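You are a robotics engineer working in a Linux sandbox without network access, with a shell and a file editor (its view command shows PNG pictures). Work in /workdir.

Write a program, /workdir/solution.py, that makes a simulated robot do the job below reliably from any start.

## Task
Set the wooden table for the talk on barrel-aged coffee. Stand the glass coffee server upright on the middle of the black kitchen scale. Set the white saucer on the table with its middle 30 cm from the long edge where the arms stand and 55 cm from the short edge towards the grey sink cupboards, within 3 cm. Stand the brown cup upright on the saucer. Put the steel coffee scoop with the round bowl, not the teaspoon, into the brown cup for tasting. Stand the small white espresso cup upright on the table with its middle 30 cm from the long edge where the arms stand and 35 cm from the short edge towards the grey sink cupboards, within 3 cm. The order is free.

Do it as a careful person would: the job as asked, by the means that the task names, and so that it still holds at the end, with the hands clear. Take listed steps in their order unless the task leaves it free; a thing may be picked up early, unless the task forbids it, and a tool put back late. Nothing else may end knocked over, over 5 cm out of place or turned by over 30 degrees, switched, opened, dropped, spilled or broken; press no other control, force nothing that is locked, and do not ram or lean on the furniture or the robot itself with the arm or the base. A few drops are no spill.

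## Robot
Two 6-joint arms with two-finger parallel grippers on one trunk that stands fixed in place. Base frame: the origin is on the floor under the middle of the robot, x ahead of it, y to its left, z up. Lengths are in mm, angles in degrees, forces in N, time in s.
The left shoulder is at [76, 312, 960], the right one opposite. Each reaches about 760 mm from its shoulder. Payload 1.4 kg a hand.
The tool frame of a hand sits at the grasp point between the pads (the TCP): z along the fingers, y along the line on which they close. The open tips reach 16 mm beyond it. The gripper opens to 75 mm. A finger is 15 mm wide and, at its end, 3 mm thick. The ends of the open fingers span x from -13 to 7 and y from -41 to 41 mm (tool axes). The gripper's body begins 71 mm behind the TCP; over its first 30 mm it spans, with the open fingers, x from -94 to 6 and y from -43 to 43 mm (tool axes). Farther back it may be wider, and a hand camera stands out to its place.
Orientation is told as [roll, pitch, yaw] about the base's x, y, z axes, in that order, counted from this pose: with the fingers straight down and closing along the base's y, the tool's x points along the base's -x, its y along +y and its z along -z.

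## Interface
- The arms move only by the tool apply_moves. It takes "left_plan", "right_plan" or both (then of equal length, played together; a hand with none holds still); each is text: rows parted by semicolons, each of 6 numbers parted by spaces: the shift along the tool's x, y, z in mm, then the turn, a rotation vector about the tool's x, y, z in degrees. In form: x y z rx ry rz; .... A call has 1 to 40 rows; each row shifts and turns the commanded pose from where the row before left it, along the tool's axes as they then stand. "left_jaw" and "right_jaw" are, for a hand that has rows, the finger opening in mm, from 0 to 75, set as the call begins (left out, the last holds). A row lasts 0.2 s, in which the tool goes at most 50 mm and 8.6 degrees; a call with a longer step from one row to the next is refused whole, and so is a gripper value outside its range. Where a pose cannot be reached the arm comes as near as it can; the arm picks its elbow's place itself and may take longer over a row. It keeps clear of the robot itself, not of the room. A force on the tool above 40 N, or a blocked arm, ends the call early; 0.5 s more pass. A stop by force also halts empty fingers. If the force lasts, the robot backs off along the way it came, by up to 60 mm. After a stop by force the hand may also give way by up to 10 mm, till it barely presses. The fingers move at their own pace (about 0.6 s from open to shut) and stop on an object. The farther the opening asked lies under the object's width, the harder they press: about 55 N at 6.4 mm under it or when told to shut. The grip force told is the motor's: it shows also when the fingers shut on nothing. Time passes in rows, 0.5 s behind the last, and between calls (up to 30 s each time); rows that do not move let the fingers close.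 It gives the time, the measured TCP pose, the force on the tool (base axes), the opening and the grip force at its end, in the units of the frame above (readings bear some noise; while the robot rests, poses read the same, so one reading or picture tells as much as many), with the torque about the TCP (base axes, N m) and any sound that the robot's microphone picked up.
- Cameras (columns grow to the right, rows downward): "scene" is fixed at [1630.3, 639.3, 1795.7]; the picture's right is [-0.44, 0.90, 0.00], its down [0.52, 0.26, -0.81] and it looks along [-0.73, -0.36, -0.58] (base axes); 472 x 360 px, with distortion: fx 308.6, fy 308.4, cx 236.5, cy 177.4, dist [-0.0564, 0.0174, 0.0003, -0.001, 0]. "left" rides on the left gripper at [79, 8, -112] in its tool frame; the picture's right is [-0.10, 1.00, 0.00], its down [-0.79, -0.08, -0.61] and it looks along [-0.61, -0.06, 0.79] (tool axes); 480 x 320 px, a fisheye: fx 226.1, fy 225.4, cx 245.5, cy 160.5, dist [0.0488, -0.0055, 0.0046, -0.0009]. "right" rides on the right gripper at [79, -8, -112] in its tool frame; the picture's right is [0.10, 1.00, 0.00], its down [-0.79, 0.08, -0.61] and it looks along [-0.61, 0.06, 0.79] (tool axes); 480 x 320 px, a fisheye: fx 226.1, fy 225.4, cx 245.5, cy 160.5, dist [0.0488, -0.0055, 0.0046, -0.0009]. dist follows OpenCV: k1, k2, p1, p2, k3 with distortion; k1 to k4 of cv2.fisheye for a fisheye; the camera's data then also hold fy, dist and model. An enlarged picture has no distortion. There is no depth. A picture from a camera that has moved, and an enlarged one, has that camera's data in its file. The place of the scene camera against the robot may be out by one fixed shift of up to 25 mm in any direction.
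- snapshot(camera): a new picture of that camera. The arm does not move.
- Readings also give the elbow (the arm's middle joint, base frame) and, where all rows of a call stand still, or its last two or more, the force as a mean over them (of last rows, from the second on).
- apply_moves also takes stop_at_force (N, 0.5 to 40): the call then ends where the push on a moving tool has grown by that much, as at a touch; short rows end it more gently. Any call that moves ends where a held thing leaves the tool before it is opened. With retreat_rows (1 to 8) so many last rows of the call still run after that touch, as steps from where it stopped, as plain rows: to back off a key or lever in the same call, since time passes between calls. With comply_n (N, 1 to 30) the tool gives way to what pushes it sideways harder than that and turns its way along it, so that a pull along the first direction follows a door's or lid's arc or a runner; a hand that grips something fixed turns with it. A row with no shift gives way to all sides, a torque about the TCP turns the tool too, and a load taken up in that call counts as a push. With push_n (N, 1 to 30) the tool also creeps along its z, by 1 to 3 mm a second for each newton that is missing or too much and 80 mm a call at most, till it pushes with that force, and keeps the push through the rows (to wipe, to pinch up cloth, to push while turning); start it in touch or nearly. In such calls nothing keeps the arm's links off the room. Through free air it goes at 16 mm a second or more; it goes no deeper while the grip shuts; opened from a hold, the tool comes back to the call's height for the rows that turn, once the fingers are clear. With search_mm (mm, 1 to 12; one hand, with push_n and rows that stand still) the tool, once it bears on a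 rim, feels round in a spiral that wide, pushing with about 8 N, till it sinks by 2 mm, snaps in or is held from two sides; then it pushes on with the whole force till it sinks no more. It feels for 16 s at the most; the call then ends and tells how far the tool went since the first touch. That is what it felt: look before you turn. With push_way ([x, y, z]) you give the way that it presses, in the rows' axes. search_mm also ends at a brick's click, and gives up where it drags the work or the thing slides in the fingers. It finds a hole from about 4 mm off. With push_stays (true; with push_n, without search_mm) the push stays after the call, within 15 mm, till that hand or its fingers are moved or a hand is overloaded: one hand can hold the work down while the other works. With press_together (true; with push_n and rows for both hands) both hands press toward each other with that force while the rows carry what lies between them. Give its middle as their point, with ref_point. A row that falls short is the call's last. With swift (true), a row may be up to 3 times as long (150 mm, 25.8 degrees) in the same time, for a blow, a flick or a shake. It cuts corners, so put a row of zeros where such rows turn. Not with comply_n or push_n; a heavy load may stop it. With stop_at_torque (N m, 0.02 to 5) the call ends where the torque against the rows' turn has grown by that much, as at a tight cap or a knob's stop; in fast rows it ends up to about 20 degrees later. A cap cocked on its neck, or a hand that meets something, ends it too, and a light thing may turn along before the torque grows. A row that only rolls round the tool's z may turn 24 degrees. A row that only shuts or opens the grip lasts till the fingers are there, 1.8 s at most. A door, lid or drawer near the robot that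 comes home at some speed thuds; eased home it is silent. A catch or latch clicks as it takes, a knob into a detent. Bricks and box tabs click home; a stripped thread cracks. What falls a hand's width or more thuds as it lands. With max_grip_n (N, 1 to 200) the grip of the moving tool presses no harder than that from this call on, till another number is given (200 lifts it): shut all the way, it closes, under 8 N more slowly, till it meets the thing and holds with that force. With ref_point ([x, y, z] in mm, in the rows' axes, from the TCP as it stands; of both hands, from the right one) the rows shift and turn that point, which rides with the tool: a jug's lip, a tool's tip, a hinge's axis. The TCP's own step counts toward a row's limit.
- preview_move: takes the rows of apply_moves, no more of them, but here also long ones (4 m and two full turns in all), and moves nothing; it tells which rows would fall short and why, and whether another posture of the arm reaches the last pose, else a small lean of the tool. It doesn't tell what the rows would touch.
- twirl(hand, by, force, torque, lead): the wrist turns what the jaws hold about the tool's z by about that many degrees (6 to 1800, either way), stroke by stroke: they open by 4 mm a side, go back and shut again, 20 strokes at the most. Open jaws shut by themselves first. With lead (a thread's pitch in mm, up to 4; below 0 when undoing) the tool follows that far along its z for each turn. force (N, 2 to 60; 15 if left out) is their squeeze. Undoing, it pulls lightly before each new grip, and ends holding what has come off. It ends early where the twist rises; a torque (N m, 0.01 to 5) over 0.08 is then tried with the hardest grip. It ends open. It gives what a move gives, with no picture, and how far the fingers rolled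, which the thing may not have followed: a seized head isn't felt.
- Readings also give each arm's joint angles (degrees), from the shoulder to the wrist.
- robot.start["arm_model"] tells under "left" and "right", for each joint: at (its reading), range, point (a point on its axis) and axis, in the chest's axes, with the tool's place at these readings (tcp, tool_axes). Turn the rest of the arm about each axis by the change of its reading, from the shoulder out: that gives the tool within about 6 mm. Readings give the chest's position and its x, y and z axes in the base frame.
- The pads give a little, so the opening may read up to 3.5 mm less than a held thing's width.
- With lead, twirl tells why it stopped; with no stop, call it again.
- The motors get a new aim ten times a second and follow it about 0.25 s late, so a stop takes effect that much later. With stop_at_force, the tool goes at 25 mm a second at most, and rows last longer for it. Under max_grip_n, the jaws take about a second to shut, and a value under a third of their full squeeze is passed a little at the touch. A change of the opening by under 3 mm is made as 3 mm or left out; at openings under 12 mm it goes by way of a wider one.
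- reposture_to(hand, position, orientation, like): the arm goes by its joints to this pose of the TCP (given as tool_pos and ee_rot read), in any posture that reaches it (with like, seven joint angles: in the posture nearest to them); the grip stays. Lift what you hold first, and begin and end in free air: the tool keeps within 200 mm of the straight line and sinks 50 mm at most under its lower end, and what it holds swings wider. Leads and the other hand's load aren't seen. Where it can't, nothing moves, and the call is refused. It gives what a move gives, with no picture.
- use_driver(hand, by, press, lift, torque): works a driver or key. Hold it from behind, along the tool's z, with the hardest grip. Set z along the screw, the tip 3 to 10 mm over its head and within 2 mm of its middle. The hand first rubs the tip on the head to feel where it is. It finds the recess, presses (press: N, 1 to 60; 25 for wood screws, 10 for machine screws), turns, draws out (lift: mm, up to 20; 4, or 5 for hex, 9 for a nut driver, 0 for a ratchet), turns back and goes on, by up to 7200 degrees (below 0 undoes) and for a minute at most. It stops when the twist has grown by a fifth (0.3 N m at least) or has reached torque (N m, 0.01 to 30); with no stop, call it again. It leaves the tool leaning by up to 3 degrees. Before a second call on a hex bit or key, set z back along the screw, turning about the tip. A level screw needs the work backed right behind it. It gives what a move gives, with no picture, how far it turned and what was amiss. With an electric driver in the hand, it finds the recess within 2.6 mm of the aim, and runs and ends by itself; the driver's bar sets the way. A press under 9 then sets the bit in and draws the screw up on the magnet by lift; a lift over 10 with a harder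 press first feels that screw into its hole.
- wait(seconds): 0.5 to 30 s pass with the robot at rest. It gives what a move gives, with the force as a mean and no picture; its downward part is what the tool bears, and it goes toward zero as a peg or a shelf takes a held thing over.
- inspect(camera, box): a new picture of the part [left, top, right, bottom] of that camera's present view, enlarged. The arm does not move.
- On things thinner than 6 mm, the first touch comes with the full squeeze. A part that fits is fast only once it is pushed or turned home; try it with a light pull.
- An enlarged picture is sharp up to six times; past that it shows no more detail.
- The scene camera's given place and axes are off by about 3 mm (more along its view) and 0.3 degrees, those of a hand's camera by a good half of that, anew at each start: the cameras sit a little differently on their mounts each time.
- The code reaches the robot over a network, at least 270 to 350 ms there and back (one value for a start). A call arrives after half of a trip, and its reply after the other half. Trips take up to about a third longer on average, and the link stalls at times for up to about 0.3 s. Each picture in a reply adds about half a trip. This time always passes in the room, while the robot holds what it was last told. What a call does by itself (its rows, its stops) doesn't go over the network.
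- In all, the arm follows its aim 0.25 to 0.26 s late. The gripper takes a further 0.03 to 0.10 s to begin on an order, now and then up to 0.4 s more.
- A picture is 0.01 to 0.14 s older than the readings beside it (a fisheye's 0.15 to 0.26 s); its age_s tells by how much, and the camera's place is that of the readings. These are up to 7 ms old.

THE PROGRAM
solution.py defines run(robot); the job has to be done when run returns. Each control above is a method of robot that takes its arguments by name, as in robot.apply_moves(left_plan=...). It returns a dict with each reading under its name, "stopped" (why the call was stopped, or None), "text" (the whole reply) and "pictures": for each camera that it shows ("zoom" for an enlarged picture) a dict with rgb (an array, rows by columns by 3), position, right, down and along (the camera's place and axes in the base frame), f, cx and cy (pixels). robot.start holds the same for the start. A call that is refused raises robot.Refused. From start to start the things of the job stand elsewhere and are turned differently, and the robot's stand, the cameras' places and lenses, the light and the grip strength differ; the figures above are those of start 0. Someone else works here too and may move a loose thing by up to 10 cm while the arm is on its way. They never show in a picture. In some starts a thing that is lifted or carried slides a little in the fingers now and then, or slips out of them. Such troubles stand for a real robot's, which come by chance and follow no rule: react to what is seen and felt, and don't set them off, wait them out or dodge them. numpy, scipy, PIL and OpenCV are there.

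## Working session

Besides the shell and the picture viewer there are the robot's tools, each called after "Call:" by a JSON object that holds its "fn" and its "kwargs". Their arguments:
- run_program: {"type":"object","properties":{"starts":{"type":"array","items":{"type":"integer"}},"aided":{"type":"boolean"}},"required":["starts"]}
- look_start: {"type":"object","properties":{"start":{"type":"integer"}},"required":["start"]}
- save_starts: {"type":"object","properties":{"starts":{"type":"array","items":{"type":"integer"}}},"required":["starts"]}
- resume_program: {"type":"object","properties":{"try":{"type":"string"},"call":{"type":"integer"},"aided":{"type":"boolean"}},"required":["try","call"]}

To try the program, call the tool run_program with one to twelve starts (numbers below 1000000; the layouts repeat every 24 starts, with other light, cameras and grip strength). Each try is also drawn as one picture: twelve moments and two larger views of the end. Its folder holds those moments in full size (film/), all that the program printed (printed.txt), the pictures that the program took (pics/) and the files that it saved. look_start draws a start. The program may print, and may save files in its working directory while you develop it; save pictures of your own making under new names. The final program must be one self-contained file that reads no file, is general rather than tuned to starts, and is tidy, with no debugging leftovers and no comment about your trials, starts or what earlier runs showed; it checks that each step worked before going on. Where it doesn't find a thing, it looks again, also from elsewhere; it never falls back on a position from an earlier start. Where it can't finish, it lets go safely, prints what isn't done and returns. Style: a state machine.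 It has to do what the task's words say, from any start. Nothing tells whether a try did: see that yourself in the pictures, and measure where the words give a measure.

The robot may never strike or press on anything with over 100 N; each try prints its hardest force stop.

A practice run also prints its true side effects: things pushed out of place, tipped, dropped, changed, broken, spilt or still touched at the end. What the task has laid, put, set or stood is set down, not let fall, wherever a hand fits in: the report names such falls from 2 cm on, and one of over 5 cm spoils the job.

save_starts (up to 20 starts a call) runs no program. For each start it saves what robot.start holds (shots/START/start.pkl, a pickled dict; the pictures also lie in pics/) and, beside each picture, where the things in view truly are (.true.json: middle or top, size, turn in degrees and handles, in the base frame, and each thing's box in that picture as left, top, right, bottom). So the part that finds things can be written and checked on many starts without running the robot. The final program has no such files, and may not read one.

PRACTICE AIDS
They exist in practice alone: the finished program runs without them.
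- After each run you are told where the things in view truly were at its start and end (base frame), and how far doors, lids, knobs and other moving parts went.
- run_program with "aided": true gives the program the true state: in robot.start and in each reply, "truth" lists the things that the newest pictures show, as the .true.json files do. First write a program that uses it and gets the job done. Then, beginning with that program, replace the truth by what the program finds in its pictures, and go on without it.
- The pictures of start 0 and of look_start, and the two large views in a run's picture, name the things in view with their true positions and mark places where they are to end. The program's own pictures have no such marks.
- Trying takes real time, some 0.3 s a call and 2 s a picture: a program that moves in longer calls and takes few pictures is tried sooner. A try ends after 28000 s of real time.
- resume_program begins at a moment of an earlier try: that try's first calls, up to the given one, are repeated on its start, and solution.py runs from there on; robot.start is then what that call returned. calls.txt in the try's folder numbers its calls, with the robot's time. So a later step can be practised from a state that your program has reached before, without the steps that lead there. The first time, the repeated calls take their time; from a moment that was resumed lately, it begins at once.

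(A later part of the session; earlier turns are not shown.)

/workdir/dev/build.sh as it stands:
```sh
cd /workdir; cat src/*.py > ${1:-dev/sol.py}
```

```bash
cd /workdir; cat src/25_grips.py src/55_scene.py src/60_job.py
```

```text
# ---------------------------------------------------------------- ways to hold the things

@dataclass
class Grips:
    """Ways to hold a thing: tool poses in its frame, at the hold and just before it, and their costs.

    The first `sliding` of them are too weak to lift it, and only slide it over the table.
    """
    holds: np.ndarray
    entries: np.ndarray
    costs: np.ndarray
    opening: float
    sliding: int = 0


def leaning(tilt, lowest=None):
    """Tool pose with the fingers tilted from the vertical towards +x, their lowest corner at a height."""
    angle = np.radians(tilt)
    height = 0.0 if lowest is None else lowest + 16.0 * np.cos(angle) + 7.0 * abs(np.sin(angle))
    return shift(z=height) @ turn("y", -np.asarray(tilt)) @ DOWN


def wall_grips(radius, height, flare, depth):
    """A cup is pinched by its wall, away from the handle, with the fingers tilted along the wall."""
    around, way, tilt = grid(np.arange(60.0, 301.0, 15.0), [-90.0, 90.0], [0.0, 15.0, 30.0, 40.0, 48.0, 56.0])
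    wall = turn("z", around) @ shift(radius, 0.0, height) @ turn("y", flare) @ turn("z", way)
    holds = wall @ shift(-9.0 * (1.0 - tilt / 50.0)) @ leaning(tilt, -depth)
    return Grips(holds, shift(z=depth + 18.0) @ holds, 0.2 * ((tilt - 30.0) / 26.0) ** 2, 34.0)


def rim_grips():
    """The saucer is pinched by its rim, one finger under it, with the fingers along its slope."""
    around, roll = grid(np.arange(0.0, 360.0, 7.5), [-90.0, 90.0])
    hold = leaning(62.0) @ turn("z", roll)
    return Grips(turn("z", around) @ shift(-62.0, 0.0, 23.0) @ hold,
                 turn("z", around) @ shift(-102.0, 0.0, 32.0) @ hold, 0.0 * roll, 27.0)


def handle_grips():
    """The server is lifted with one finger through its handle; a pinch across the handle can turn it."""
    tilt, roll, x, z = np.array([(55, 0, 62, 64), (40, 0, 68, 62), (0, 180, 76, 75), (-15, 180, 79, 78),
                                 (-26, 180, 81, 82), (-34, 180, 82, 90), (-41, 180, 79, 96)]).T
    across = shift(x, 0.0, z) @ turn("z", 180.0) @ leaning(tilt) @ turn("z", roll) @ shift(z=-16.0)
    way, skew, slope = grid([-1.0, 1.0], [30.0, 22.0, 14.0, 5.0], [70.0, 67.0])
    tip = shift(np.minimum(14.0, 10.0 + 0.3 * skew), 0.0, -17.0) @ leaning(slope) @ shift(-7.0, 0.0, -16.0)
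    through = shift(79.0, 0.0, 72.0) @ turn("y", -8.0) @ turn("z", way * (90.0 + skew)) @ tip
    holds = np.concatenate([across, through])
    costs = np.r_[1.0 + 0.0 * tilt, ((skew - 16.0) / 13.0) ** 2 + (70.0 - slope) / 6.0]
    return Grips(holds, holds @ shift(z=-48.0), costs, 26.0, sliding=len(across))


def stem_grips():
    """The scoop is held across its handle, near the end, with the fingers' backs clear of its bowl."""
    roll, way, tilt = grid([0.0, -15.0, 15.0], [0.0, 180.0], [-30.0, -15.0, 0.0, 15.0, 30.0, 45.0])
    roll, way, tilt = (values[(way == 0.0) | (tilt > -30.0)] for values in (roll, way, tilt))
    stem = shift(100.0, 0.0, 12.0) @ turn("x", roll) @ turn("z", way)
    holds = stem @ shift(-10.0 * np.sin(np.radians(tilt))) @ leaning(tilt, abs(roll) / 4.0 - 10.5)
    return Grips(holds, holds @ shift(z=-40.0), 0.1 * (tilt / 45.0) ** 2 + abs(roll) / 10.0, 32.0)


# ---------------------------------------------------------------- what stands where

REACH_DEPTH = 640.0
SURELY_SEEN, PLAINLY_SEEN, CLEARLY_SEEN, BARELY_SEEN, FAINTLY_SEEN = 0.9, 0.7, 0.55, 0.38, 0.25
STAYED = 14.0


def outline(thing, margin):
    return apply(thing.pose, thing_balls(thing)[:, :3]), margin


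def stack_under(thing):
    """What the thing rests on, what that rests on, and so on."""
    return [] if thing.rests_on is None else [thing.rests_on] + stack_under(thing.rests_on)


def shows_its_turn(thing, pose, pictures):
    """Whether the parts that tell how the thing is turned are seen at this pose."""
    agreement, seen = tally(turn_votes, thing, pose[None], pictures)
    return bool(np.all(agreement > 0.35 * np.maximum(seen, 0.4)))


def agreement_in_view(thing, pose, pictures):
    """How well those parts of the thing that are in view agree with this pose."""
    agreement, seen = np.array(tally(body_votes, thing, pose[None], pictures))[:, 0]
    if thing.handle or thing.faces:
        agreement, seen = np.array(tally(turn_votes, thing, pose[None], pictures))[:, 0] + [agreement, seen]
    return agreement / (seen + 0.03)


def holds_something(cup, picture):
    """Whether the picture looks well into the cup and shows more there than its plain white inside."""
    mouth = apply(cup.pose, np.vstack([ring(radius, 58.0, np.arange(0.0, 360.0, 4.0)) for radius in range(4, 35, 2)]))
    pixels, distance = picture.project(mouth[None]), picture.range_of(mouth.mean(0))
    if picture.sample(picture.visible, pixels).min() < 0.99 or picture.pose[2, 3] - mouth[0, 2] < 0.45 * distance:
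        return False
    light, millimetre = picture.channels["light"], picture.shot["f"] / distance
    detail = abs(blur(light, 1.5 * millimetre) - blur(light, 5.0 * millimetre))
    return np.quantile(picture.sample(detail, pixels), 0.9) > 0.075


class Scene:
    """The things on the table, and the search for them in pictures."""

    def __init__(self, rig):
        self.rig = rig
        self.things = make_things()
        self.missed = []

    def known(self, *without):
        return [thing for thing in self.things if thing.pose is not None and thing not in without]

    def obstacles(self, *without):
        """What the arms keep clear of: the known things, and the lost ones where they were last seen."""
        return self.known(*without) + [replace(thing, pose=thing.lost_at) for thing in self.things
                                       if thing.pose is None and thing.lost_at is not None]

    def put(self, thing, pose):
        """Note a thing's new pose, or None if it is lost; what rests on it has gone along."""
        if thing.pose is not None and pose is None:
            thing.lost_at = thing.pose
        elif thing.pose is not None:
            for other in self.known():
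                if thing in stack_under(other):
                    other.pose = shift(*(pose - thing.pose)[:3, 3]) @ other.pose
        seated = pose is not None and pose[2, 3] > 3.0 and (thing.upright or pose[2, 0] > 0.25)
        thing.pose, thing.rests_on = pose, thing.belongs_on if seated else None

    def in_front_of(self, thing, picture):
        """The others that are nearer to the camera, without those under or on the thing."""
        return [other for other in self.known(thing, *stack_under(thing)) if thing not in stack_under(other)
                and picture.range_of(other.pose[:3, 3]) < picture.range_of(thing.pose[:3, 3])]

    def views_of(self, thing, pictures):
        """The pictures without what stands on the thing or in front of it."""
        on_top = [other for other in self.known() if thing in stack_under(other)]
        return [picture.without([outline(other, 2.0) for other in on_top + self.in_front_of(thing, picture)])
                for picture in pictures if picture.shows(thing.pose[:3, 3], 250.0)] or pictures[:1]

    def search(self, thing, pictures, reach=None):
        """The thing's best pose and likeness, on the bare table or where it belongs, within reach of its last place."""
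        x, y = grid(np.arange(15.0, REACH_DEPTH, 6.0), np.arange(15.0, TABLE_SIZE[1] - 10.0, 6.0))
        places = np.stack([x, y, 0 * x], -1) + [*self.rig.table.corner, 0.0]
        if reach:
            places = places[norm(places[:, :2] - thing.place) < reach]
        beside = [other for other in self.known(thing) if thing not in (other.belongs_on, *stack_under(other))]
        levels = [places[clearance(np.pad(places, ((0, 0), (0, 1)))[:, None], beside) > 10.0]]
        support = thing.belongs_on
        if support in self.known() and support.seat:
            seat = support.seat_point
            levels.append(places[norm(places[:, :2] - seat[:2]) < support.seat[1]] + [0.0, 0.0, seat[2]])
        return max([search(thing, pictures, level) for level in levels if len(level)],
                   key=lambda found: found[1], default=(thing.pose, 0.0))

    def sight(self, thing, pictures):
        """The thing's pose, at its last place or within a push of it; None if it is seen to be gone."""
        views = self.views_of(thing, pictures)
        here, score = polish(thing, thing.pose, views)
        hidden = tally(body_votes, thing, thing.pose[None], views)[1] < 0.5
        if score < SURELY_SEEN or thing.faces:
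            other, better = self.search(thing, views, reach=130.0 if score < PLAINLY_SEEN else 40.0)
            if norm(other[:2, 3] - thing.place) > STAYED:
                telling = agreement_in_view(thing, other, views) > agreement_in_view(thing, here, views) + 0.1
            else:
                telling = shows_its_turn(thing, other, views)
            if telling and better > max(score + 0.15, PLAINLY_SEEN if hidden else CLEARLY_SEEN):
                return other
        if score > BARELY_SEEN and not (hidden and norm(here[:2, 3] - thing.place) > STAYED):
            return here
        return thing.pose if hidden else None

    def lies_in_cup(self, thing, hand_views):
        cup = thing.belongs_on
        return cup.pose is not None and any(
            holds_something(cup, view.without([outline(other, 2.0) for other in self.in_front_of(cup, view)]))
            for view in [self.rig.close_up(cup.place)] + hand_views)

    def find(self, thing, pictures, hand_views):
        """The pose of a thing that is not at its last place, or None; a fallen scoop may lie aslant."""
        pose, score = self.search(thing, pictures)
        if score > (BARELY_SEEN if thing.upright else CLEARLY_SEEN):
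            return pose
        if thing.upright or thing.lost_at is None or thing.belongs_on.pose is None:
            return None
        others = [outline(other, 2.0) for other in self.known(thing)]
        views = [picture.without(others) for picture in pictures if picture.shows(thing.lost_at[:3, 3], 200.0)]
        (propped, propped_score), (inside, inside_score) = search_aslant(thing, views or pictures[:1])
        if inside_score > max(propped_score, CLEARLY_SEEN) and self.lies_in_cup(thing, hand_views):
            return inside
        return propped if propped_score > PLAINLY_SEEN else None

    def survey(self, hand_views):
        """Find every thing; tell whether each one was seen, and near its last place."""
        pictures = self.rig.scan(REACH_DEPTH) + hand_views
        as_expected = True
        for thing in self.things:
            if not thing.upright and thing.rests_on:
                if self.lies_in_cup(thing, hand_views):
                    continue
                if not hand_views:
                    return False
                self.put(thing, None)
            pose = None if thing.pose is None else self.sight(thing, pictures)
            as_expected &= pose is not None and pose is not thing.pose and norm(pose[:2, 3] - thing.place) < 25.0
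            self.put(thing, self.find(thing, pictures, hand_views) if pose is None else pose)
        return as_expected

    def notice_moves(self, place, held=None):
        """Whether something around this place no longer stands where it stood; its new pose is noted.

        A thing that is not seen anywhere counts only once, as it may just be hard to make out beside the arm.
        """
        picture = self.rig.close_up(place, 220.0).without([outline(held, 14.0)] if held else [])
        moved = False
        for thing in self.known(held):
            if (thing.upright or not (held or thing.rests_on)) and picture.shows(thing.pose[:3, 3], 100.0):
                pose = self.sight(thing, [picture])
                if pose is None and thing.upright and thing not in self.missed:
                    print(f"the {thing.name} is not seen in its place")
                    self.missed.append(thing)
                    moved = True
                elif pose is not None and norm(pose[:2, 3] - thing.place) > STAYED:
                    print(f"the {thing.name} has been moved")
                    self.put(thing, pose)
                    moved = True
        return moved


# ---------------------------------------------------------------- the job

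SAUCER_SPOT = (300.0, 550.0)
ESPRESSO_SPOT = (300.0, 350.0)
HELD_GAP = (0.5, 17.0)
SINK, CREEP = 4.0, 4.0
MOST_TRIES, MOST_TROUBLES, MOST_LOOKS, MOST_DEAD_ENDS = 9, 25, 16, 6

PARKED = np.array([75.0, -30.0, 30.0, 50.0, 0.0, 0.0])
ALOFT = np.array([0.0, -8.0, -4.0, 78.0, 0.0, 0.0])
LOOKOUTS = np.array([(-10.0, -8.0, -4.0, 78.0, 0.0, 0.0), (-25.0, 10.0, -22.0, 84.0, 35.0, 90.0),
                     (-40.0, 25.0, -40.0, 84.0, 20.0, 40.0), (-5.0, 20.0, -35.0, 84.0, -30.0, -100.0)])


def mirrored(arm, joints):
    """A posture that is given for the left arm, for this arm."""
    return joints * [arm.side, 1.0, 1.0, 1.0, arm.side, arm.side]


def aloft(joints):
    """The high posture that is swung the same way as these joints."""
    return np.r_[joints[0], ALOFT[1:]]


def standing_at(point):
    """Upright poses at a point, turned every way, and their costs."""
    goals = shift(*point) @ turn("z", np.arange(0.0, 360.0, 7.5))
    return goals, np.zeros(len(goals))


def leaning_in(cup):
    """Poses of the scoop with its bowl low in the cup and its handle over the rim, and their costs."""
    around, roll = grid(np.arange(135.0, 226.0, 7.5), np.arange(-75.0, 76.0, 15.0))
    pitch = 32.0 - 14.0 * np.cos(np.radians(roll))
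    bowl = shift(*cup.pose[:3, 3]) @ turn("z", around) @ shift(-10.0, 0.0, 33.0)
    return bowl @ turn("y", -pitch) @ turn("x", roll) @ turn("y", -9.4) @ shift(z=-12.0), (roll / 75.0) ** 2


class State(Enum):
    """Each state is run by the method of Job that has its value for a name."""
    UNFOLD = "unfold"
    LOOK_AROUND = "look_around"
    SURVEY = "survey"
    CHOOSE = "choose"
    DEAD_END = "dead_end"
    SPIN_SERVER = "spin_server"
    APPROACH = "approach"
    GRASP = "grasp"
    LIFT = "lift"
    WATCH = "watch"
    CARRY = "carry"
    TURN_BACK = "turn_back"
    SET_DOWN = "set_down"
    ADJUST = "adjust"
    LET_GO = "let_go"
    BACK_OFF = "back_off"
    PARK = "park"
    RECOVER = "recover"
    REPORT = "report"
    DONE = "done"


class Job:
    """The state machine; each state's method returns the next state."""

    def __init__(self, robot):
        self.rig = Rig(robot)
        self.scene = Scene(self.rig)
        self.scale, self.saucer, self.cup, self.server, self.espresso, self.scoop = self.scene.things
        self.transfer = None
        self.hand_views = []
        self.looks = 0
        self.vain_looks = 0
        self.dead_ends = 0
        self.troubles = 0

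    def run(self):
        state = State.UNFOLD
        while state is not State.DONE:
            try:
                state = getattr(self, state.value)()
            except (Interrupted, self.rig.robot.Refused) as trouble:
                print(f"{state.value}: {trouble}")
                self.troubles += 1
< truncated lines 313-350 >
...rs
                  if other.rests_on is not thing and (base is None or other not in (base, base.rests_on))]
        costs = costs + shortfall(clearance(carry_balls(goals, thing_balls(thing)), beside), 10.0, 40.0)
        if thing is self.scoop:
            costs = costs + 2.0 * (footprint_room(thing, run_up(goals), beside) < 15.0).mean(0)
        return goals[np.isfinite(costs)], costs[np.isfinite(costs)]

    def plan(self, planner, thing, *without):
        others = self.scene.obstacles(thing, *without)
        return planner(self.rig.arms, self.rig.table, thing, *self.goals_for(thing, others), others, thing.belongs_on)

    def plan_clearing(self, thing, blocker):
        """Move the blocker aside, if that opens a way for the thing."""
        without = [other for other in self.scene.things if other is blocker or blocker in stack_under(other)]
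        then = self.plan(best_transfer, thing, *without) or self.plan(best_relay, thing, *without)
        if then is None:
            return None
        others = self.scene.obstacles(blocker)
        spots = free_spots(self.rig.table, blocker, others, swept_balls(then))
        first = best_transfer(self.rig.arms, self.rig.table, blocker, *spots, others)
        return first and replace(first, cost=first.cost + then.cost + 3.0 * self.in_place(blocker))

    def next_transfer(self, things):
        """The best move for one of these things: straight to its goal, by way of a stop, or clearing its way."""
        blockers = [thing for thing in self.scene.known(self.scale) if thing.tries < MOST_TRIES]
        stages = ((self.plan(best_transfer, thing) for thing in things),
                  (self.plan(best_relay, thing) for thing in things),
                  (self.plan_clearing(thing, other) for thing in things for other in blockers
                   if other not in (thing, thing.belongs_on)))
        for stage in stages:
            transfers = [transfer for transfer in stage if transfer]
            if transfers:
                return min(transfers, key=lambda transfer: transfer.cost + transfer.thing.tries)
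        return None

    # ------------------------------------------------ moving and checking

    def travel(self, arm, posture, opening):
        """Take an empty hand to a posture, by way of a high one."""
        high = aloft(posture if abs(posture[0]) < abs(arm.aim[0]) else arm.aim)
        things = self.scene.obstacles()
        legs = route(arm, arm.aim, high, opening, things), route(arm, high, posture, opening, things)
        self.rig.move(arm, np.vstack(legs), jaw=opening, bias=np.zeros(6), load=NO_LOAD)

    def before_the_hand(self):
        """The thing's exact pose, if possible as the hand sees it; None if it has left its place."""
        thing = self.transfer.thing
        pose = self.scene.sight(thing, [self.rig.close_up(thing.place, 160.0)])
        if pose is None or norm(pose[:2, 3] - thing.place) < STAYED:
            closer, score = polish(thing, thing.pose, [self.rig.look(self.transfer.arm)], reach=3.0, rise=2.0)
            if score > CLEARLY_SEEN:
                return closer
            if pose is not None and (pose is not thing.pose or score > FAINTLY_SEEN):
                return pose
        print(f"the {thing.name} is not before the hand")
        return None

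    def check_hold(self):
        """Make sure that the thing is still in the fingers, and note where it is now."""
        thing, arm = self.transfer.thing, self.transfer.arm
        if not HELD_GAP[0] < arm.gap < HELD_GAP[1]:
            raise Interrupted(f"the {thing.name} is not in the fingers")
        self.scene.put(thing, arm.pose() @ np.linalg.inv(self.transfer.hold))
        thing.rests_on = None

    def has_slipped(self):
        """Whether the thing has shifted in the fingers, or the server hangs too low to pass onto the scale."""
        transfer, thing, arm = self.transfer, self.transfer.thing, self.transfer.arm
        if transfer.slides or norm(thing.place - transfer.goal[:2, 3]) < 45.0:
            return False
        if abs(arm.gap - transfer.gap) > 0.9:
            return True
        if thing is not self.server or transfer.goal[2, 3] < 3.0:
            return False
        pose, score = polish(thing, thing.pose, [self.rig.look(arm)], 4.0, rise=5.0, lean=4.0)
        lowest = carry_balls(np.array([thing.pose, pose]), thing_balls(thing))[..., 2].min(-1)
        return score < BARELY_SEEN or lowest[0] - lowest[1] > thing.lift - 4.0

    # ------------------------------------------------ the states

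    def unfold(self):
        """Raise both hands, park them beside the table, and measure the table."""
        for arm in self.rig.arms:
            pose = arm.pose()
            self.rig.glide(arm, shift(z=max(0.0, 125.0 - pose[2, 3])) @ pose, 44.0, most_lean=25.0)
            self.rig.move(arm, [raised(arm.aim, 20.0), mirrored(arm, PARKED)])
        self.rig.find_table()
        return State.LOOK_AROUND

    def look_around(self):
        """Look down on the table with each hand, which also finds the arms' true poses."""
        self.hand_views = []
        for arm in self.rig.arms:
            views = []
            for lookout in LOOKOUTS + [12.0 * np.sin(2.0 * self.looks), 0.0, 0.0, 0.0, 0.0, 0.0]:
                self.rig.move(arm, [mirrored(arm, lookout)], jaw=75.0)
                views.append(self.rig.look(arm))
                self.rig.calibrate(arm, views[-1])
            self.hand_views += [self.rig.hand_picture(arm, view.shot) for view in views if arm.sightings]
            self.rig.move(arm, [aloft(mirrored(arm, ALOFT + 20.0)), mirrored(arm, PARKED)])
        self.looks += 1
        return State.SURVEY

    def survey(self):
        """With the hands parked, find where everything stands now; after a surprise or a miss, look again."""
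        hand_views, self.hand_views = self.hand_views, []
        sure = self.scene.survey(hand_views)
        if hand_views:
            self.vain_looks = self.vain_looks + 1 if any(thing.pose is None for thing in self.scene.things) else 0
            sure = self.vain_looks not in (1, 2)
        return State.CHOOSE if sure or self.looks >= MOST_LOOKS else State.LOOK_AROUND

    def choose(self):
        """Pick the next move; the scoop comes last, so that its cup is not disturbed afterwards."""
        if not self.open_tasks() or self.troubles >= MOST_TROUBLES:
            return State.REPORT
        ready = [thing for thing in self.open_tasks()
                 if thing.pose is not None and thing.tries < MOST_TRIES and self.has_a_base(thing)]
        self.transfer = (self.next_transfer([thing for thing in ready if thing is not self.scoop])
                         or self.next_transfer([thing for thing in ready if thing is self.scoop]))
        if self.transfer is None:
            return State.DEAD_END
        self.transfer.thing.tries += 1
        return State.APPROACH

    def dead_end(self):
        """No move is open: look again, and if the server still waits on the table, try to get at it."""
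        self.dead_ends += 1
        if self.dead_ends >= MOST_DEAD_ENDS:
            return State.REPORT
        stranded = self.server.pose is not None and self.server.rests_on is None
        return State.SPIN_SERVER if stranded and self.dead_ends > 1 else State.LOOK_AROUND

    def spin_server(self):
        """Push the server round to bring its handle within reach; the shut fingers slide, so it follows halfway."""
        server = self.server
        push = best_spin(self.rig.arms, self.rig.table, server, self.scene.obstacles(server))
        if push is None:
            return State.LOOK_AROUND
        arm, tools = push
        path = arm.solve(tools)
        self.travel(arm, hovering(path[0]), 0.0)
        if not self.scene.notice_moves(server.place):
            self.rig.move(arm, path[:1], step=25.0)
            self.rig.settle(arm, 2)
            self.rig.move(arm, path[1:], step=6.0)
            self.scene.put(server, tools[len(tools) // 2] @ np.linalg.inv(tools[1]) @ server.pose)
            self.rig.move(arm, [hovering(arm.aim)], step=25.0, bias=np.zeros(6))
        return State.PARK

    def approach(self):
        """Bring the open hand before the thing, making sure on the way that nothing has moved."""
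        transfer, thing, arm = self.transfer, self.transfer.thing, self.transfer.arm
        entry = arm.solve_near(thing.pose @ transfer.entry)
        self.travel(arm, hovering(entry), thing.grips.opening)
        if self.scene.notice_moves(thing.place):
            return State.PARK
        self.rig.move(arm, [entry], step=25.0)
        self.rig.settle(arm, 2)
        return State.GRASP

    def grasp(self):
        """Put the fingers around the thing where the hand sees it, look once more, and shut them."""
        transfer, thing, arm = self.transfer, self.transfer.thing, self.transfer.arm
        pose = self.before_the_hand()
        if pose is None:
            return State.BACK_OFF
        if thing is self.server:
            self.rig.glide(arm, pose @ transfer.entry, 12.0)
            self.rig.settle(arm, 1)
        self.rig.glide(arm, pose @ transfer.hold, 12.0)
        self.rig.settle(arm, 2)
        if self.before_the_hand() is None:
            return State.LET_GO
        self.rig.jaws(arm, 0.0)
        self.check_hold()
        transfer.gap = arm.gap
        return State.LIFT

    def lift(self):
        transfer, arm = self.transfer, self.transfer.arm
        if not transfer.slides:
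            self.rig.move(arm, [arm.aim], load=transfer.load)
            self.rig.glide(arm, transfer.way[0] @ transfer.hold, 8.0)
            self.rig.settle(arm, 1)
        return State.WATCH

    def watch(self):
        """Between two stretches: is the thing held as it was, and does all else stand where it stood?"""
        transfer, thing = self.transfer, self.transfer.thing
        self.check_hold()
        if not transfer.returning:
            if self.has_slipped():
                print(f"the {thing.name} has slipped in the fingers")
                return State.TURN_BACK
            if self.scene.notice_moves(thing.place, thing):
                return State.TURN_BACK
        arrived = transfer.passed == len(transfer.way) - 1
        if not (transfer.slides or transfer.returning):
            self.rig.settle(transfer.arm, 2 if arrived else 1)
        return State.SET_DOWN if arrived else State.CARRY

    def carry(self):
        transfer, arm = self.transfer, self.transfer.arm
        end = transfer.stretch_end()
        self.rig.move(arm, arm.solve_near(transfer.way[transfer.passed + 1:end + 1] @ transfer.hold), step=12.0)
        transfer.passed = end
        return State.WATCH

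    def turn_back(self):
        self.transfer = way_back(self.transfer, self.scene.obstacles(self.transfer.thing))
        return State.LIFT

    def set_down(self):
        """Lower the thing until it stands, aiming a little short: the soft arm creeps outwards as it is relieved."""
        transfer, thing, arm = self.transfer, self.transfer.thing, self.transfer.arm
        transfer.lowering = True
        short = CREEP * (thing.upright and not transfer.slides) * ring(-1.0, 0.0, arm.aim[:1])[0]
        self.rig.glide(arm, shift(*short) @ shift(z=-SINK) @ transfer.goal @ transfer.hold, 6.0)
        self.rig.move(arm, [arm.aim], step=6.0, load=NO_LOAD)
        self.scene.put(thing, transfer.goal)
        return State.LET_GO if transfer.returning or thing in (self.server, self.scoop) else State.ADJUST

    def adjust(self):
        """If the thing is seen to stand beside its goal, raise it and set it down again, aiming better."""
        transfer, thing, arm = self.transfer, self.transfer.thing, self.transfer.arm
        for _ in range(2):
            pose, score = polish(thing, thing.pose, self.scene.views_of(thing, [self.rig.close_up(thing.place)]), 8.0)
            miss = thing.place - pose[:2, 3]
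            if score < CLEARLY_SEEN or norm(miss) < 7.0:
                break
            tool, up, across = arm.pose(arm.aim), shift(z=SINK + thing.lift), shift(*0.7 * miss)
            self.rig.move(arm, [arm.aim], load=transfer.load)
            self.rig.glide(arm, up @ tool, 8.0)
            self.rig.glide(arm, across @ up @ tool, 8.0)
            self.rig.settle(arm, 1)
            self.rig.glide(arm, across @ tool, 6.0)
            self.rig.move(arm, [arm.aim], step=6.0, load=NO_LOAD)
        return State.LET_GO

    def let_go(self):
        """Open the fingers, go to the height at which the thing stands free, and back out the way they came in."""
        transfer, arm = self.transfer, self.transfer.arm
        transfer.gap = None
        self.rig.jaws(arm, transfer.thing.grips.opening)
        tool = arm.pose(arm.aim)
        if transfer.lowering:
            tool[2, 3] = (transfer.goal @ transfer.hold)[2, 3]
        self.rig.glide(arm, tool, 6.0)
        self.rig.glide(arm, tool @ np.linalg.inv(transfer.hold) @ transfer.entry, 10.0)
        return State.BACK_OFF

    def back_off(self):
        arm = self.transfer.arm
        self.rig.move(arm, [hovering(arm.aim)], step=25.0, bias=np.zeros(6), load=NO_LOAD)
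        return State.PARK

    def park(self):
        """Take the hands out of the way; after a transfer that did not go as planned, look around."""
        transfer, self.transfer = self.transfer, None
        for arm in self.rig.arms:
            if abs(arm.aim - mirrored(arm, PARKED)).max() > 1.0:
                self.travel(arm, mirrored(arm, PARKED), max(arm.gap, 26.0))
        as_planned = transfer is not None and transfer.lowering and not transfer.returning
        return State.SURVEY if as_planned or self.looks >= MOST_LOOKS else State.LOOK_AROUND

    def recover(self):
        """After a stop or a failed check: put down what is still held, and get the hand clear."""
        transfer = self.transfer
        if transfer is None:
            return State.UNFOLD if self.rig.table is None else State.PARK
        thing, arm = transfer.thing, transfer.arm
        thing.grips.costs[transfer.grip] += 0.5
        if transfer.gap is None or transfer.lowering:
            return State.LET_GO
        pose = arm.pose() @ np.linalg.inv(transfer.hold)
        below = level_under(pose)
        if not HELD_GAP[0] < arm.gap < HELD_GAP[1]:
            self.scene.put(thing, below)
            if not thing.upright:
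                self.scene.put(thing, None)
            return State.LET_GO
        if thing.upright and norm(difference(below, transfer.goal)[:2]) < 20.0:
            return State.SET_DOWN
        if not transfer.returning:
            return State.TURN_BACK
        transfer.goal = below if thing.upright else shift(z=-pose[2, 3]) @ pose
        return State.SET_DOWN

    def report(self):
        for thing in self.open_tasks():
            print(f"not done: the {thing.name} " + ("was not found" if thing.pose is None else "is not in its place"))
        return State.DONE


def run(robot):
    Job(robot).run()
```

```bash
cd /workdir/dev; cat tl.py t73.py t71.py; ls ../runs | tail -30
```

```text
from show import *
KEY={'saucer':('saucer',0,0),'brown cup':('coffee cup',-13,180),'espresso cup':('espresso cup',-10,180),'server':('coffee server',-11.2,180),'scoop':('coffee scoop',-53.5,0),'scale':('kitchen scale pan',-18,90)}
def tp(e,name):
    n,off,dy=KEY[name];t=e['truth'].get(n)
    if t is None or e['table'] is None: return None
    c=t.get('centre',t.get('top'));tc=np.array(e['truth']['tasting table']['top'][:2])-[500,600]
    return shift(*(np.array(c[:2])-tc+e['table'][0]),c[2]-900)@turn('z',t['yaw']+dy)@shift(off)
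if __name__=='__main__':
    L=pickle.load(open(f'/workdir/runs/{sys.argv[1]}/log.pkl','rb'));last=None;prev={}
    for k,e in enumerate(L):
        key=(e['state'],e['thing']);s=''
        for name in KEY:
            T=tp(e,name);P=e['poses'][name]
            if T is None: continue
            d=None if P is None else np.r_[T[:2,3]-P[:2,3],wrap(heading(T[:2,0])-heading(P[:2,0])) if name!='saucer' else 0]
            txt=f"{name[:3]}({T[0,3]:.0f},{T[1,3]:.0f},{T[2,3]:.0f}|{heading(T[:2,0]):.0f})"+('None' if d is None else 'e[%.0f %.0f %.0f z%.0f]'%(*d,P[2,3]))
            sig=np.r_[T[:3,3],(999,999,999) if P is None else P[:3,3]]
            if name not in prev or abs(sig-prev[name]).max()>2.5: s+=' '+txt;prev[name]=sig
        if s or (key!=last and e['state'] in('approach','look_around','recover')) or e.get('stopped'): print(e['n'],'%.0f'%(e['clock'] or 0),*key,e['hand'] or '',s,(e.get('stopped') or '')[:40])
        last=key
from t43 import *
def surveys(run):
    L=NL(run);k=0
    while k<len(L):
        if L[k]['state']=='survey':
            j=k;i=k-1
            while L[i]['state']=='look_around':i-=1
            hands=[x for x in L[i:k] if x['kind']=='pic' and x['state']=='look_around']
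            while k<len(L)-1 and L[k]['state']=='survey':k+=1
            S=L[j];pics=[picture(x) for x in L[j:k] if x['kind']=='pic'];hv=[]
            for x in hands:
                a=fake_arm(x,x['cam']);a.error=S['arms'][x['cam']]['error'];hv.append(Rig.hand_picture(a,dict(x['shot'],rgb=rgb(x))))
            yield S,pics,hv,L[k]
        k+=1
def tpose(e,t):
    T=tp(e,t.name)
    T[2,3]-=dict(saucer=10,server=60,scoop=12,scale=18).get(t.name,29 if t.name=='brown cup' else 22)
    if abs(T[2,3])<2.5:T[2,3]=0
    return T
if __name__=='__main__':
    run,name=sys.argv[1:3]
    for S,pics,hv,E in surveys(run):
        sc=scene_at(E);t=[t for t in sc.things if t.name==name][0];T=tpose(S,t);t.pose=None
        P,s=sc.search(t,pics+hv);P2,s2=polish(t,T,pics+hv)
        print(S['n'],len(pics),len(hv),'search %.2f'%s,difference(T,P)[[0,1,2,5]],'at truth %.2f'%s2,difference(T,P2)[[0,1,5]])
        print('   ',[ '%.2f/%.1f'%(a[0]/max(b[0],1e-3),b[0]) for p in pics+hv for a,b in [tally(body_votes,t,P2[None],[p])] if b[0]>.05])
        if len(sys.argv)>3 and int(sys.argv[3])==S['n']:
            ims=[crop(p,T[:3,3]+[0,0,50],130,260,im=draw(p,[(t,P2)])) for p in pics+hv];sheet([i for i in ims if i is not None],5)
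from mock import *
def setup(s,place):
    st=pickle.load(open(f'/workdir/shots/{s}/start.pkl','rb'));job=Job(FR(st));tr,c=truth(s);job.rig.table=TB(c)
    for t in job.scene.things: job.scene.put(t,place.get(t.name,tr[t.name]))
    return job
def at(x,y,turned,off,z=0.): return shift(x,y,z)@turn('z',turned+180)@shift(-off)
if __name__=='__main__':
    job=setup(14,{'server':at(552,81,-168,11.2),'espresso cup':at(708,-333,84,10)})
    for k in range(2):
        t0=time.time();T=job.next_transfer([job.server]);print(T and (T.thing.name,T.arm.hand,T.grip,T.cost,T.goal[:3,3]),time.time()-t0)
        for arm in job.rig.arms:
            print(arm.hand,hold_costs(arm,job.server,job.server.pose[None],job.scene.known(job.server))[0].round(1))
            print(slack(arm.solve(job.server.pose@job.server.grips.holds)).round())
        job=setup(14,{'server':at(552,81,-168,11.2),'espresso cup':at(708,-333,84,10),'saucer':shift(696,-126),'brown cup':at(695,-129,-9,13,6.)})
040_start14
040_start18
040_start3
040_start9
041_start115
041_start116
041_start117
041_start118
041_start119
041_start120
041_start121
041_start122
041_start123
041_start124
041_start125
041_start126
042_start127
042_start128
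042_start129
042_start130
042_start131
042_start132
042_start133
042_start134
042_start135
042_start136
042_start137
042_start138
043_start127
043_start130
```

```bash
cd /workdir/dev; bash build.sh; python3 tl.py 043_start130 | head -40; python3 t73.py 043_start130 scale
```

```text
6 0 unfold None   sau(718,99,10|-93)None bro(397,-129,29|4)None esp(489,-407,22|89)None ser(415,94,60|90)None sco(391,319,12|64)None sca(585,274,18|0)None 
12 18 look_around None   sau(723,98,10|-93)None bro(402,-130,29|4)None esp(494,-408,22|89)None ser(420,93,60|90)None sco(395,318,12|64)None sca(590,273,18|0)None 
36 106 approach espresso cup right  sau(723,98,10|-93)e[-1 -1 0 z-0] bro(402,-130,29|4)e[2 -0 -0 z0] esp(494,-408,22|89)e[1 -0 2 z0] ser(420,93,60|90)e[1 -1 -1 z0] sco(395,318,12|64)e[-1 -5 -1 z0] sca(590,273,18|0)e[-1 -1 -180 z0] 
38 108 approach espresso cup right  esp(429,-440,22|91)e[-64 -32 4 z0] 
39 109 approach espresso cup right  esp(404,-452,22|92)e[-89 -44 5 z0] 
43 119 look_around None   
67 188 approach server left  esp(404,-452,22|92)e[1 -1 1 z0] 
81 203 lift server left  ser(422,93,60|91)e[-0 -0 2 z3] 
82 205 lift server left  ser(420,95,67|91)e[-2 2 2 z3] 
83 206 lift server left  ser(420,97,73|92)e[-2 4 3 z3] 
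84 0 watch server left  ser(420,97,73|92)e[2 3 2 z20] 
87 211 carry server left  ser(457,140,101|85)e[38 46 -5 z20] 
88 0 watch server left  ser(457,140,101|85)e[-0 1 2 z47] 
90 213 watch server left  ser(457,140,95|85)e[-0 1 2 z47] 
91 215 carry server left  ser(502,192,97|77)e[45 53 -6 z47] 
92 0 watch server left  ser(502,192,97|77)e[1 1 3 z43] 
94 219 carry server left  ser(547,244,96|68)e[47 54 -6 z43] 
95 0 watch server left  ser(547,244,96|68)e[2 1 3 z43] 
97 223 carry server left  ser(575,276,97|63)e[29 33 -2 z43] 
98 0 watch server left  ser(575,276,97|63)e[2 2 3 z44] 
101 228 set_down server left  ser(574,275,78|63)e[1 1 3 z44] 
103 232 let_go server left  ser(575,275,78|63)e[2 1 3 z18] 
115 254 approach saucer left  ser(575,275,78|63)e[2 -2 3 z18] 
126 266 grasp saucer left  sau(726,98,12|-93)e[2 -1 0 z-0] 
128 268 lift saucer left  sau(727,98,13|-93)e[1 0 0 z9] 
131 0 watch saucer left  sau(727,98,13|-93)e[1 -1 0 z13] 
132 273 watch saucer left  sau(724,98,13|-93)e[-2 -1 0 z13] 
133 276 carry saucer left  sau(691,31,14|-112)e[-35 -68 0 z13] 
134 0 watch saucer left  sau(691,31,14|-112)e[1 4 0 z14] 
135 278 watch saucer left  sau(689,26,14|-113)e[-1 -1 0 z14] 
136 282 carry saucer left  sau(649,-61,14|-136)e[-41 -88 0 z14] 
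137 0 watch saucer left  sau(649,-61,14|-136)e[2 4 0 z13] 
139 286 carry saucer left  sau(646,-67,14|-137)e[-1 -2 0 z13] 
140 0 watch saucer left  sau(646,-67,14|-137)e[3 4 0 z14] 
144 293 set_down saucer left  sau(643,-68,13|-138)e[-0 3 0 z14] 
145 0 adjust saucer left  sau(643,-68,13|-138)e[-1 4 0 z0] 
146 295 let_go saucer left  sau(642,-67,10|-138)e[-2 5 0 z0] 
158 321 approach brown cup right  sau(642,-67,10|-138)e[-1 0 0 z0] 
171 335 lift brown cup right  bro(401,-133,33|3)e[2 -6 -3 z1] 
172 336 lift brown cup right  bro(402,-132,40|3)e[3 -5 -3 z1] 
30 6 8 search 1.10 [  1.4   1.    0.  179.7] at truth 1.10 [0.5 1.2 0.4]
    ['0.91/0.7', '0.94/0.3', '0.92/0.2', '0.86/0.3', '0.91/0.4', '0.92/0.2', '0.90/0.1', '0.51/0.1', '0.80/0.1']
61 6 8 search 1.10 [1.1 1.1 0.  0.2] at truth 1.11 [0.2 0.7 0. ]
    ['0.91/0.7', '0.94/0.3', '0.92/0.2', '0.85/0.3', '0.92/0.2', '0.93/0.4', '0.90/0.2', '0.32/0.1']
109 6 0 search 1.21 [1.  1.2 0.  0.4] at truth 1.21 [0.6 1.  0.5]
    ['0.91/0.7', '0.93/0.3', '0.91/0.2']
152 6 0 search 1.21 [1.1 1.3 0.  0.4] at truth 1.21 [0.7 1.  0.5]
    ['0.90/0.7', '0.93/0.3', '0.91/0.2']
196 6 0 search 1.21 [0.9 1.3 0.  0.4] at truth 1.21 [0.6 0.9 0.5]
    ['0.90/0.7', '0.93/0.3', '0.91/0.2']
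238 6 0 search 1.21 [1.1 1.4 0.  0.4] at truth 1.21 [0.8 1.  0.5]
    ['0.90/0.7', '0.93/0.3', '0.91/0.2']
297 7 0 search 1.21 [1.2 1.5 0.  0.3] at truth 1.21 [0.8 1.1 0.5]
    ['0.90/0.7', '0.93/0.3', '0.91/0.2']
```

```bash
cd /workdir; cat src/20_pics.py; sed -n 78,120p src/60_job.py
```

```text
# ---------------------------------------------------------------- pictures and the table

def camera_pose(shot):
    pose = shift(*(np.array(shot["position"]) - [0.0, 0.0, TABLE_HEIGHT]))
    pose[:3, :3] = Rotation.from_matrix(np.array([shot["right"], shot["down"], shot["along"]]).T).as_matrix()
    return pose


def blur(image, width):
    return cv2.GaussianBlur(image, (0, 0), width)


def band_pass(image, mask, fine, coarse):
    """Detail between two blur widths, from the masked pixels alone."""
    weight = mask.astype(np.float32)
    low = [blur(image * weight, width) / (blur(weight, width) + 1e-4) for width in (fine, coarse)]
    return (low[0] - low[1]) * weight


def shrink(mask, pixels):
    return cv2.erode(mask.astype(np.uint8), np.ones((2 * pixels + 1,) * 2), borderValue=0) > 0


def colours(rgb):
    """Red, green and blue; where over-exposure has burnt out the wood, they are rebuilt from what blue is left."""
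    red, green, blue = np.moveaxis(blur(rgb.astype(np.float32), 0.7), -1, 0)
    if ((green > 245.0) & (blue < 200.0)).mean() > 0.02:
        white = np.interp(blue, [228.0, 252.0], [0.0, 1.0]).astype(np.float32)
        wood, blue = np.minimum(blue, 228.0), blue + 170.0 * white
        red = np.where(red > 248.0, np.maximum(red, 2.4 * wood * (1.0 - white) + blue * white), red)
        green = np.where(green > 248.0, np.maximum(green, 1.85 * wood * (1.0 - white) + blue * white), green)
    return red, green, blue


class Picture:
    """A picture with its camera's pose, split into the channels that the searches use."""

    def __init__(self, shot, pose):
        self.shot, self.pose = shot, pose
        red, green, blue = colours(shot["rgb"])
        warmth = (red - blue) / (red + blue + 20.0)
        warm = (warmth > 0.18) & (green > 0.55 * red) & (green < 0.97 * red) & (red > 50.0)
        usual = np.median(warmth[warm]) if warm.sum() > 500 else 0.45
        self.wood = shrink(warm & (warmth > 0.55 * usual), 2)
        self.channels = {
            "plain": 1.0 - warmth / usual,
            "light": np.log(0.3 * red + 0.7 * green + 8.0),
            "white": np.log(blue + 15.0),
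        }
        self.channels["dark"] = -self.channels["light"]
        self.channels["warm"] = -self.channels["plain"]
        self.channels["cool"] = blue - red
        self.visible = np.ones(red.shape, np.float32)

    def project(self, points, pose=None):
        pose = self.pose if pose is None else pose
        x, y, z = np.moveaxis(((points - pose[:3, 3]) @ pose[:3, :3]).astype(np.float32), -1, 0)
        shot, radius = self.shot, np.hypot(x, y) + 1e-6
        if shot.get("model") == "fisheye":
            angle = np.minimum(np.arctan2(radius, z), 1.5)
            scale = angle * np.polyval(np.r_[shot["dist"][::-1], 1.0], angle ** 2) / radius
        else:
            scale = 1.0 / np.maximum(z, 1.0)
            if "dist" in shot:
                scale = scale * np.polyval(np.r_[shot["dist"][1::-1], 1.0], np.minimum(radius * scale, 1.5) ** 2)
        return np.stack([shot["cx"] + shot["f"] * x * scale,
                         shot["cy"] + shot.get("fy", shot["f"]) * y * scale], -1).astype(np.float32)

    @staticmethod
    def sample(image, pixels):
        """Values of the image at an (n, m, 2) array of pixels, zero outside it."""
        return cv2.remap(image.astype(np.float32, copy=False), pixels, None, cv2.INTER_LINEAR)

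    def range_of(self, points):
        return norm(points - self.pose[:3, 3])

    def shows(self, point, radius):
        """Whether some of a ball may lie within the picture."""
        pixel, margin = self.project(point), radius * self.shot["f"] / self.range_of(point)
        return bool((pixel > -margin).all() and (pixel < margin + np.array(self.visible.shape[::-1])).all())

    def without(self, bodies):
        """This picture with the outlines of convex bodies, given as (points, margin), left out of all searches."""
        picture = copy.copy(self)
        picture.visible = self.visible.copy()
        for points, margin in bodies:
            points = points[(points - self.pose[:3, 3]) @ self.pose[:3, 2] > 0.0]
            if len(points):
                hull = cv2.convexHull(np.clip(self.project(points), -4000, 4000).astype(np.int32))
                width = 5.0 + 2.0 * margin * self.shot["f"] / self.range_of(points.mean(0))
                cv2.fillConvexPoly(picture.visible, hull, 0.0)
                cv2.polylines(picture.visible, [hull], True, 0.0, int(min(width, 1000.0)))
        return picture


class Table:
    """The table top: where its edges are, and a map of its grain as the scene camera sees it."""

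    CELL = 2.0

    def __init__(self, overview):
        self.camera = overview.pose
        self.corner = self.rough_corner(overview)
        self.fit_edges([overview])

    @staticmethod
    def rough_corner(picture):
        """The corner with the least x and y, as the best fit of the top's outline to the wood."""
        cell, origin, border = 10.0, np.array([0.0, -1400.0]), 5
        x, y = np.meshgrid(np.arange(0.0, 1800.0, cell), np.arange(0.0, 2800.0, cell), indexing="ij")
        pixels = picture.project(np.stack([x + origin[0], y + origin[1], 0 * x], -1))
        votes = picture.sample(2.0 * picture.wood - 1.0, pixels)
        outline = np.pad(np.ones((TABLE_SIZE / cell).astype(int), np.float32), border, constant_values=-1.0)
        fit = cv2.matchTemplate(votes, outline, cv2.TM_CCORR)
        return origin + (np.array(np.unravel_index(fit.argmax(), fit.shape)) + border) * cell

    def outline(self):
        """Points of the table's outline as the scene camera sees it, and their outward directions."""
        points, normals = [], []
        for axis, far in itertools.product((0, 1), (0, 1)):
            normal = np.eye(3)[axis] * (2 * far - 1)
            edge = np.zeros((60, 3))
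            edge[:, axis] = self.corner[axis] + far * TABLE_SIZE[axis]
            edge[:, 1 - axis] = self.corner[1 - axis] + np.linspace(0.06, 0.94, 60) * TABLE_SIZE[1 - axis]
            edge[:, 2] = -TABLE_THICKNESS if (self.camera[:3, 3] - edge[0]) @ normal > 0 else 0.0
            points.append(edge)
            normals.append(np.tile(normal, (60, 1)))
        return np.concatenate(points), np.concatenate(normals)

    def edge_misses(self, picture, points, normals, reach):
        """How far outside the points the wood ends in this picture, and where that is plain to see."""
        offsets = np.arange(-reach - 8.0, reach + 8.1, 0.5)
        pixels = picture.project(points[:, None] + offsets[:, None] * normals[:, None], self.camera)
        plain, cool = (picture.sample(picture.channels[name], pixels) for name in ("plain", "cool"))
        rough = cv2.blur(np.gradient(plain, axis=1), (9, 1))[:, 16:-16].argmax(1) + 16
        window = np.arange(len(points))[:, None], rough[:, None] + np.arange(-16, 17)
        plain, rise = plain[window], np.gradient(cool, axis=1)[window].clip(0.0) ** 2 + 1e-9
        good = (picture.sample(picture.visible, pixels).min(1) > 0.99) & (plain[:, 0] < 0.45)
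        return (rise * offsets[window[1]]).sum(1) / rise.sum(1), good & (plain[:, -1] - plain[:, 0] > 0.3)

    def fit_edges(self, pictures):
        """Correct the scene camera's height and axes, and the table's place, by the table's outline."""
        given = camera_pose(pictures[0].shot)
        sureness = np.diag(1.0 / np.array([200.0, 200.0, 5.0, 0.07, 0.07, 0.2]) ** 2)
        for reach in (40.0, 25.0, 12.0, 8.0):
            points, normals = self.outline()
            ray = points - self.camera[:3, 3]
            slope = normals - np.outer((normals * ray).sum(1) / ray[:, 2], [0.0, 0.0, 1.0])
            slope = np.tile(np.hstack([slope, np.radians(np.cross(ray, slope))]), (len(pictures), 1))
            miss, good = np.hstack([self.edge_misses(picture, points, normals, reach) for picture in pictures])
            weight = good * np.repeat([min(1.0, picture.shot["f"] / 1000.0) for picture in pictures], len(points))
            change = np.zeros(6)
            for width in (20.0, 10.0, 5.0, 3.0, 2.0, 2.0):
                trusted = slope.T * weight / (1.0 + ((miss + slope @ change) / width) ** 2) ** 2
                change = -np.linalg.solve(trusted @ slope + sureness,
                                          trusted @ miss + sureness @ difference(given, self.camera))
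            self.corner = self.corner - change[:2]
            self.camera = nudge(self.camera, np.r_[0.0, 0.0, change[2:]])
        for picture in pictures:
            picture.pose = self.camera

    def point(self, from_long_edge, from_short_edge):
        """Measured from the edge where the arms stand and the edge at their right, by the sink."""
        return self.corner + [from_long_edge, from_short_edge]

    def margin(self, points):
        """How far points lie inside the table's edges."""
        inside = points[..., :2] - self.corner
        return np.minimum(inside, TABLE_SIZE - inside).min(-1)

    def start_map(self):
        x, y = np.meshgrid(*[np.arange(6.0, size - 5.0, self.CELL) for size in TABLE_SIZE], indexing="ij")
        self.cells = np.stack([x + self.corner[0], y + self.corner[1], 0 * x], -1)
        self.grain = np.zeros(x.shape, np.float32)
        self.mapped = np.zeros(x.shape, np.float32)

    @staticmethod
    def from_above(picture, cells, pose=None):
        """Brightness of the table at these cells, and where the picture shows bare wood."""
        pixels = picture.project(cells, pose)
        return picture.sample(picture.channels["light"], pixels), picture.sample(picture.wood, pixels) > 0.99

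    def add_to_map(self, picture):
        light, bare = self.from_above(picture, self.cells)
        self.mapped += bare
        self.grain += (band_pass(light, bare, 0.3, 12.0) - self.grain) * bare / np.maximum(self.mapped, 1.0)

    def locate(self, picture):
        """True pose of a hand camera and its covariance, by the grain; None if unsure."""
        eye = picture.pose[:3, 3]
        near = norm(self.cells[..., :2] - eye[:2]) < np.clip(2.3 * eye[2], 240.0, 450.0)
        if near.sum() < 2000:
            return None
        window = np.ix_(near.any(1), near.any(0))
        cells, grain, near = self.cells[window], self.grain[window], near[window]
        usable = near & (self.mapped[window] > 0)
        fits = [self.align(picture, pose, cells, grain, usable)
                for pose in self.guesses(picture, cells, grain, usable)]
        match, pose, information = max(fits, key=lambda fit: fit[0])
        if match < 0.6:
            return None
        spread = np.linalg.inv(information + 1e-6 * np.eye(6))
        return (pose, spread) if np.diag(spread)[:3].max() < 2.0 ** 2 else None

    def guesses(self, picture, cells, grain, usable):
        """The camera poses near the expected one whose view correlates best with the map."""
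        turns, pad = (-6.0, -3.0, 0.0, 3.0, 6.0), 12
        known = np.pad(np.clip(band_pass(grain, usable, 2.0, 10.0)[::2, ::2], -0.06, 0.06), pad)
        found = []
        for spin in itertools.product(turns, repeat=3):
            light, bare = self.from_above(picture, cells[::2, ::2], nudge(picture.pose, (0.0, 0.0, 0.0) + spin))
            seen = np.clip(band_pass(light, bare, 1.0, 5.0), -0.06, 0.06)
            energy = cv2.matchTemplate(known ** 2, bare.astype(np.float32), cv2.TM_CCORR).clip(0.0) + 0.01
            match = cv2.matchTemplate(known, seen, cv2.TM_CCORR) / np.sqrt(energy * ((seen ** 2).sum() + 0.01))
            offset = (np.array(np.unravel_index(match.argmax(), match.shape)) - pad) * 2 * self.CELL
            found.append((match.max(), np.r_[offset, 0.0, spin]))
        found.sort(key=lambda guess: -guess[0])
        return [nudge(picture.pose, change) for _, change in found[:3]]

    def align(self, picture, pose, cells, grain, usable):
        """Gauss-Newton fit of the camera pose to the map: correlation, pose, information matrix."""
        sureness = np.diag(1.0 / np.array([15.0, 15.0, 10.0, 4.0, 4.0, 4.0]) ** 2)
        for fine, coarse in [(3.0, 12.0)] * 4 + [(1.2, 8.0)] * 8:
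            light, bare = self.from_above(picture, cells, pose)
            inner = shrink(bare & usable, 2)
            if inner.sum() < 1000:
                return 0.0, pose, None
            seen, known = (band_pass(image, bare & usable, fine, coarse) for image in (light, grain))
            seen *= np.median(abs(known[inner])) / (np.median(abs(seen[inner])) + 1e-6)
            along_x, along_y = (slope[inner] for slope in np.gradient((seen + known) / 2, self.CELL))
            seen, known, ray = seen[inner], known[inner], cells[inner] - pose[:3, 3]
            slope = np.stack([along_x, along_y, -(along_x * ray[:, 0] + along_y * ray[:, 1]) / ray[:, 2]], -1)
            slope = np.hstack([slope, np.radians(np.cross(ray, slope))])
            noise = 1.5 * np.median(abs(seen - known)) + 1e-4
            weight = 1.0 / (1.0 + ((seen - known) / (2 * noise)) ** 2) / (25.0 * (noise * fine) ** 2)
            information = (slope.T * weight) @ slope
            pull = (slope.T * weight) @ (seen - known) + sureness @ difference(pose, picture.pose)
            pose = nudge(pose, 1.3 * np.linalg.solve(information + sureness, pull))
        match = (weight * seen) @ known / np.sqrt((weight * seen) @ seen * ((weight * known) @ known) + 1e-9)
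        return match, pose, information


        state = State.UNFOLD
        while state is not State.DONE:
            try:
                state = getattr(self, state.value)()
            except (Interrupted, self.rig.robot.Refused) as trouble:
                print(f"{state.value}: {trouble}")
                self.troubles += 1
                state = State.RECOVER if self.troubles < 2 * MOST_TROUBLES else State.REPORT

    # ------------------------------------------------ what is left to do

    def goal_point(self, thing):
        if thing.belongs_on:
            return thing.belongs_on.seat_point
        return np.r_[self.rig.table.point(*(SAUCER_SPOT if thing is self.saucer else ESPRESSO_SPOT)), 0.0]

    def in_place(self, thing):
        """Whether the thing is where it belongs; after several tries, or under a load, a little less exactly."""
        if thing.pose is None or thing.rests_on is not thing.belongs_on:
            return False
        if thing.rests_on and thing.rests_on.pose is None:
            return False
        if thing is self.scoop:
            return True
        settled = thing.tries > 3 or any(other.rests_on is thing for other in self.scene.things)
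        tolerance = (12.0 if thing is self.cup else 15.0) * (1.6 if settled else 1.0)
        return norm(thing.place - self.goal_point(thing)[:2]) < tolerance

    def open_tasks(self):
        return [thing for thing in self.scene.things if thing.grips and not self.in_place(thing)]

    def has_a_base(self, thing):
        """Whether all that belongs under the thing is in its place."""
        base = thing.belongs_on
        if base is self.scale:
            return base.pose is not None
        return base is None or self.in_place(base) and self.has_a_base(base)

    # ------------------------------------------------ planning

    def goals_for(self, thing, others):
        """The thing's goal poses that are clear of the others, and their costs."""
        base = thing.belongs_on
```

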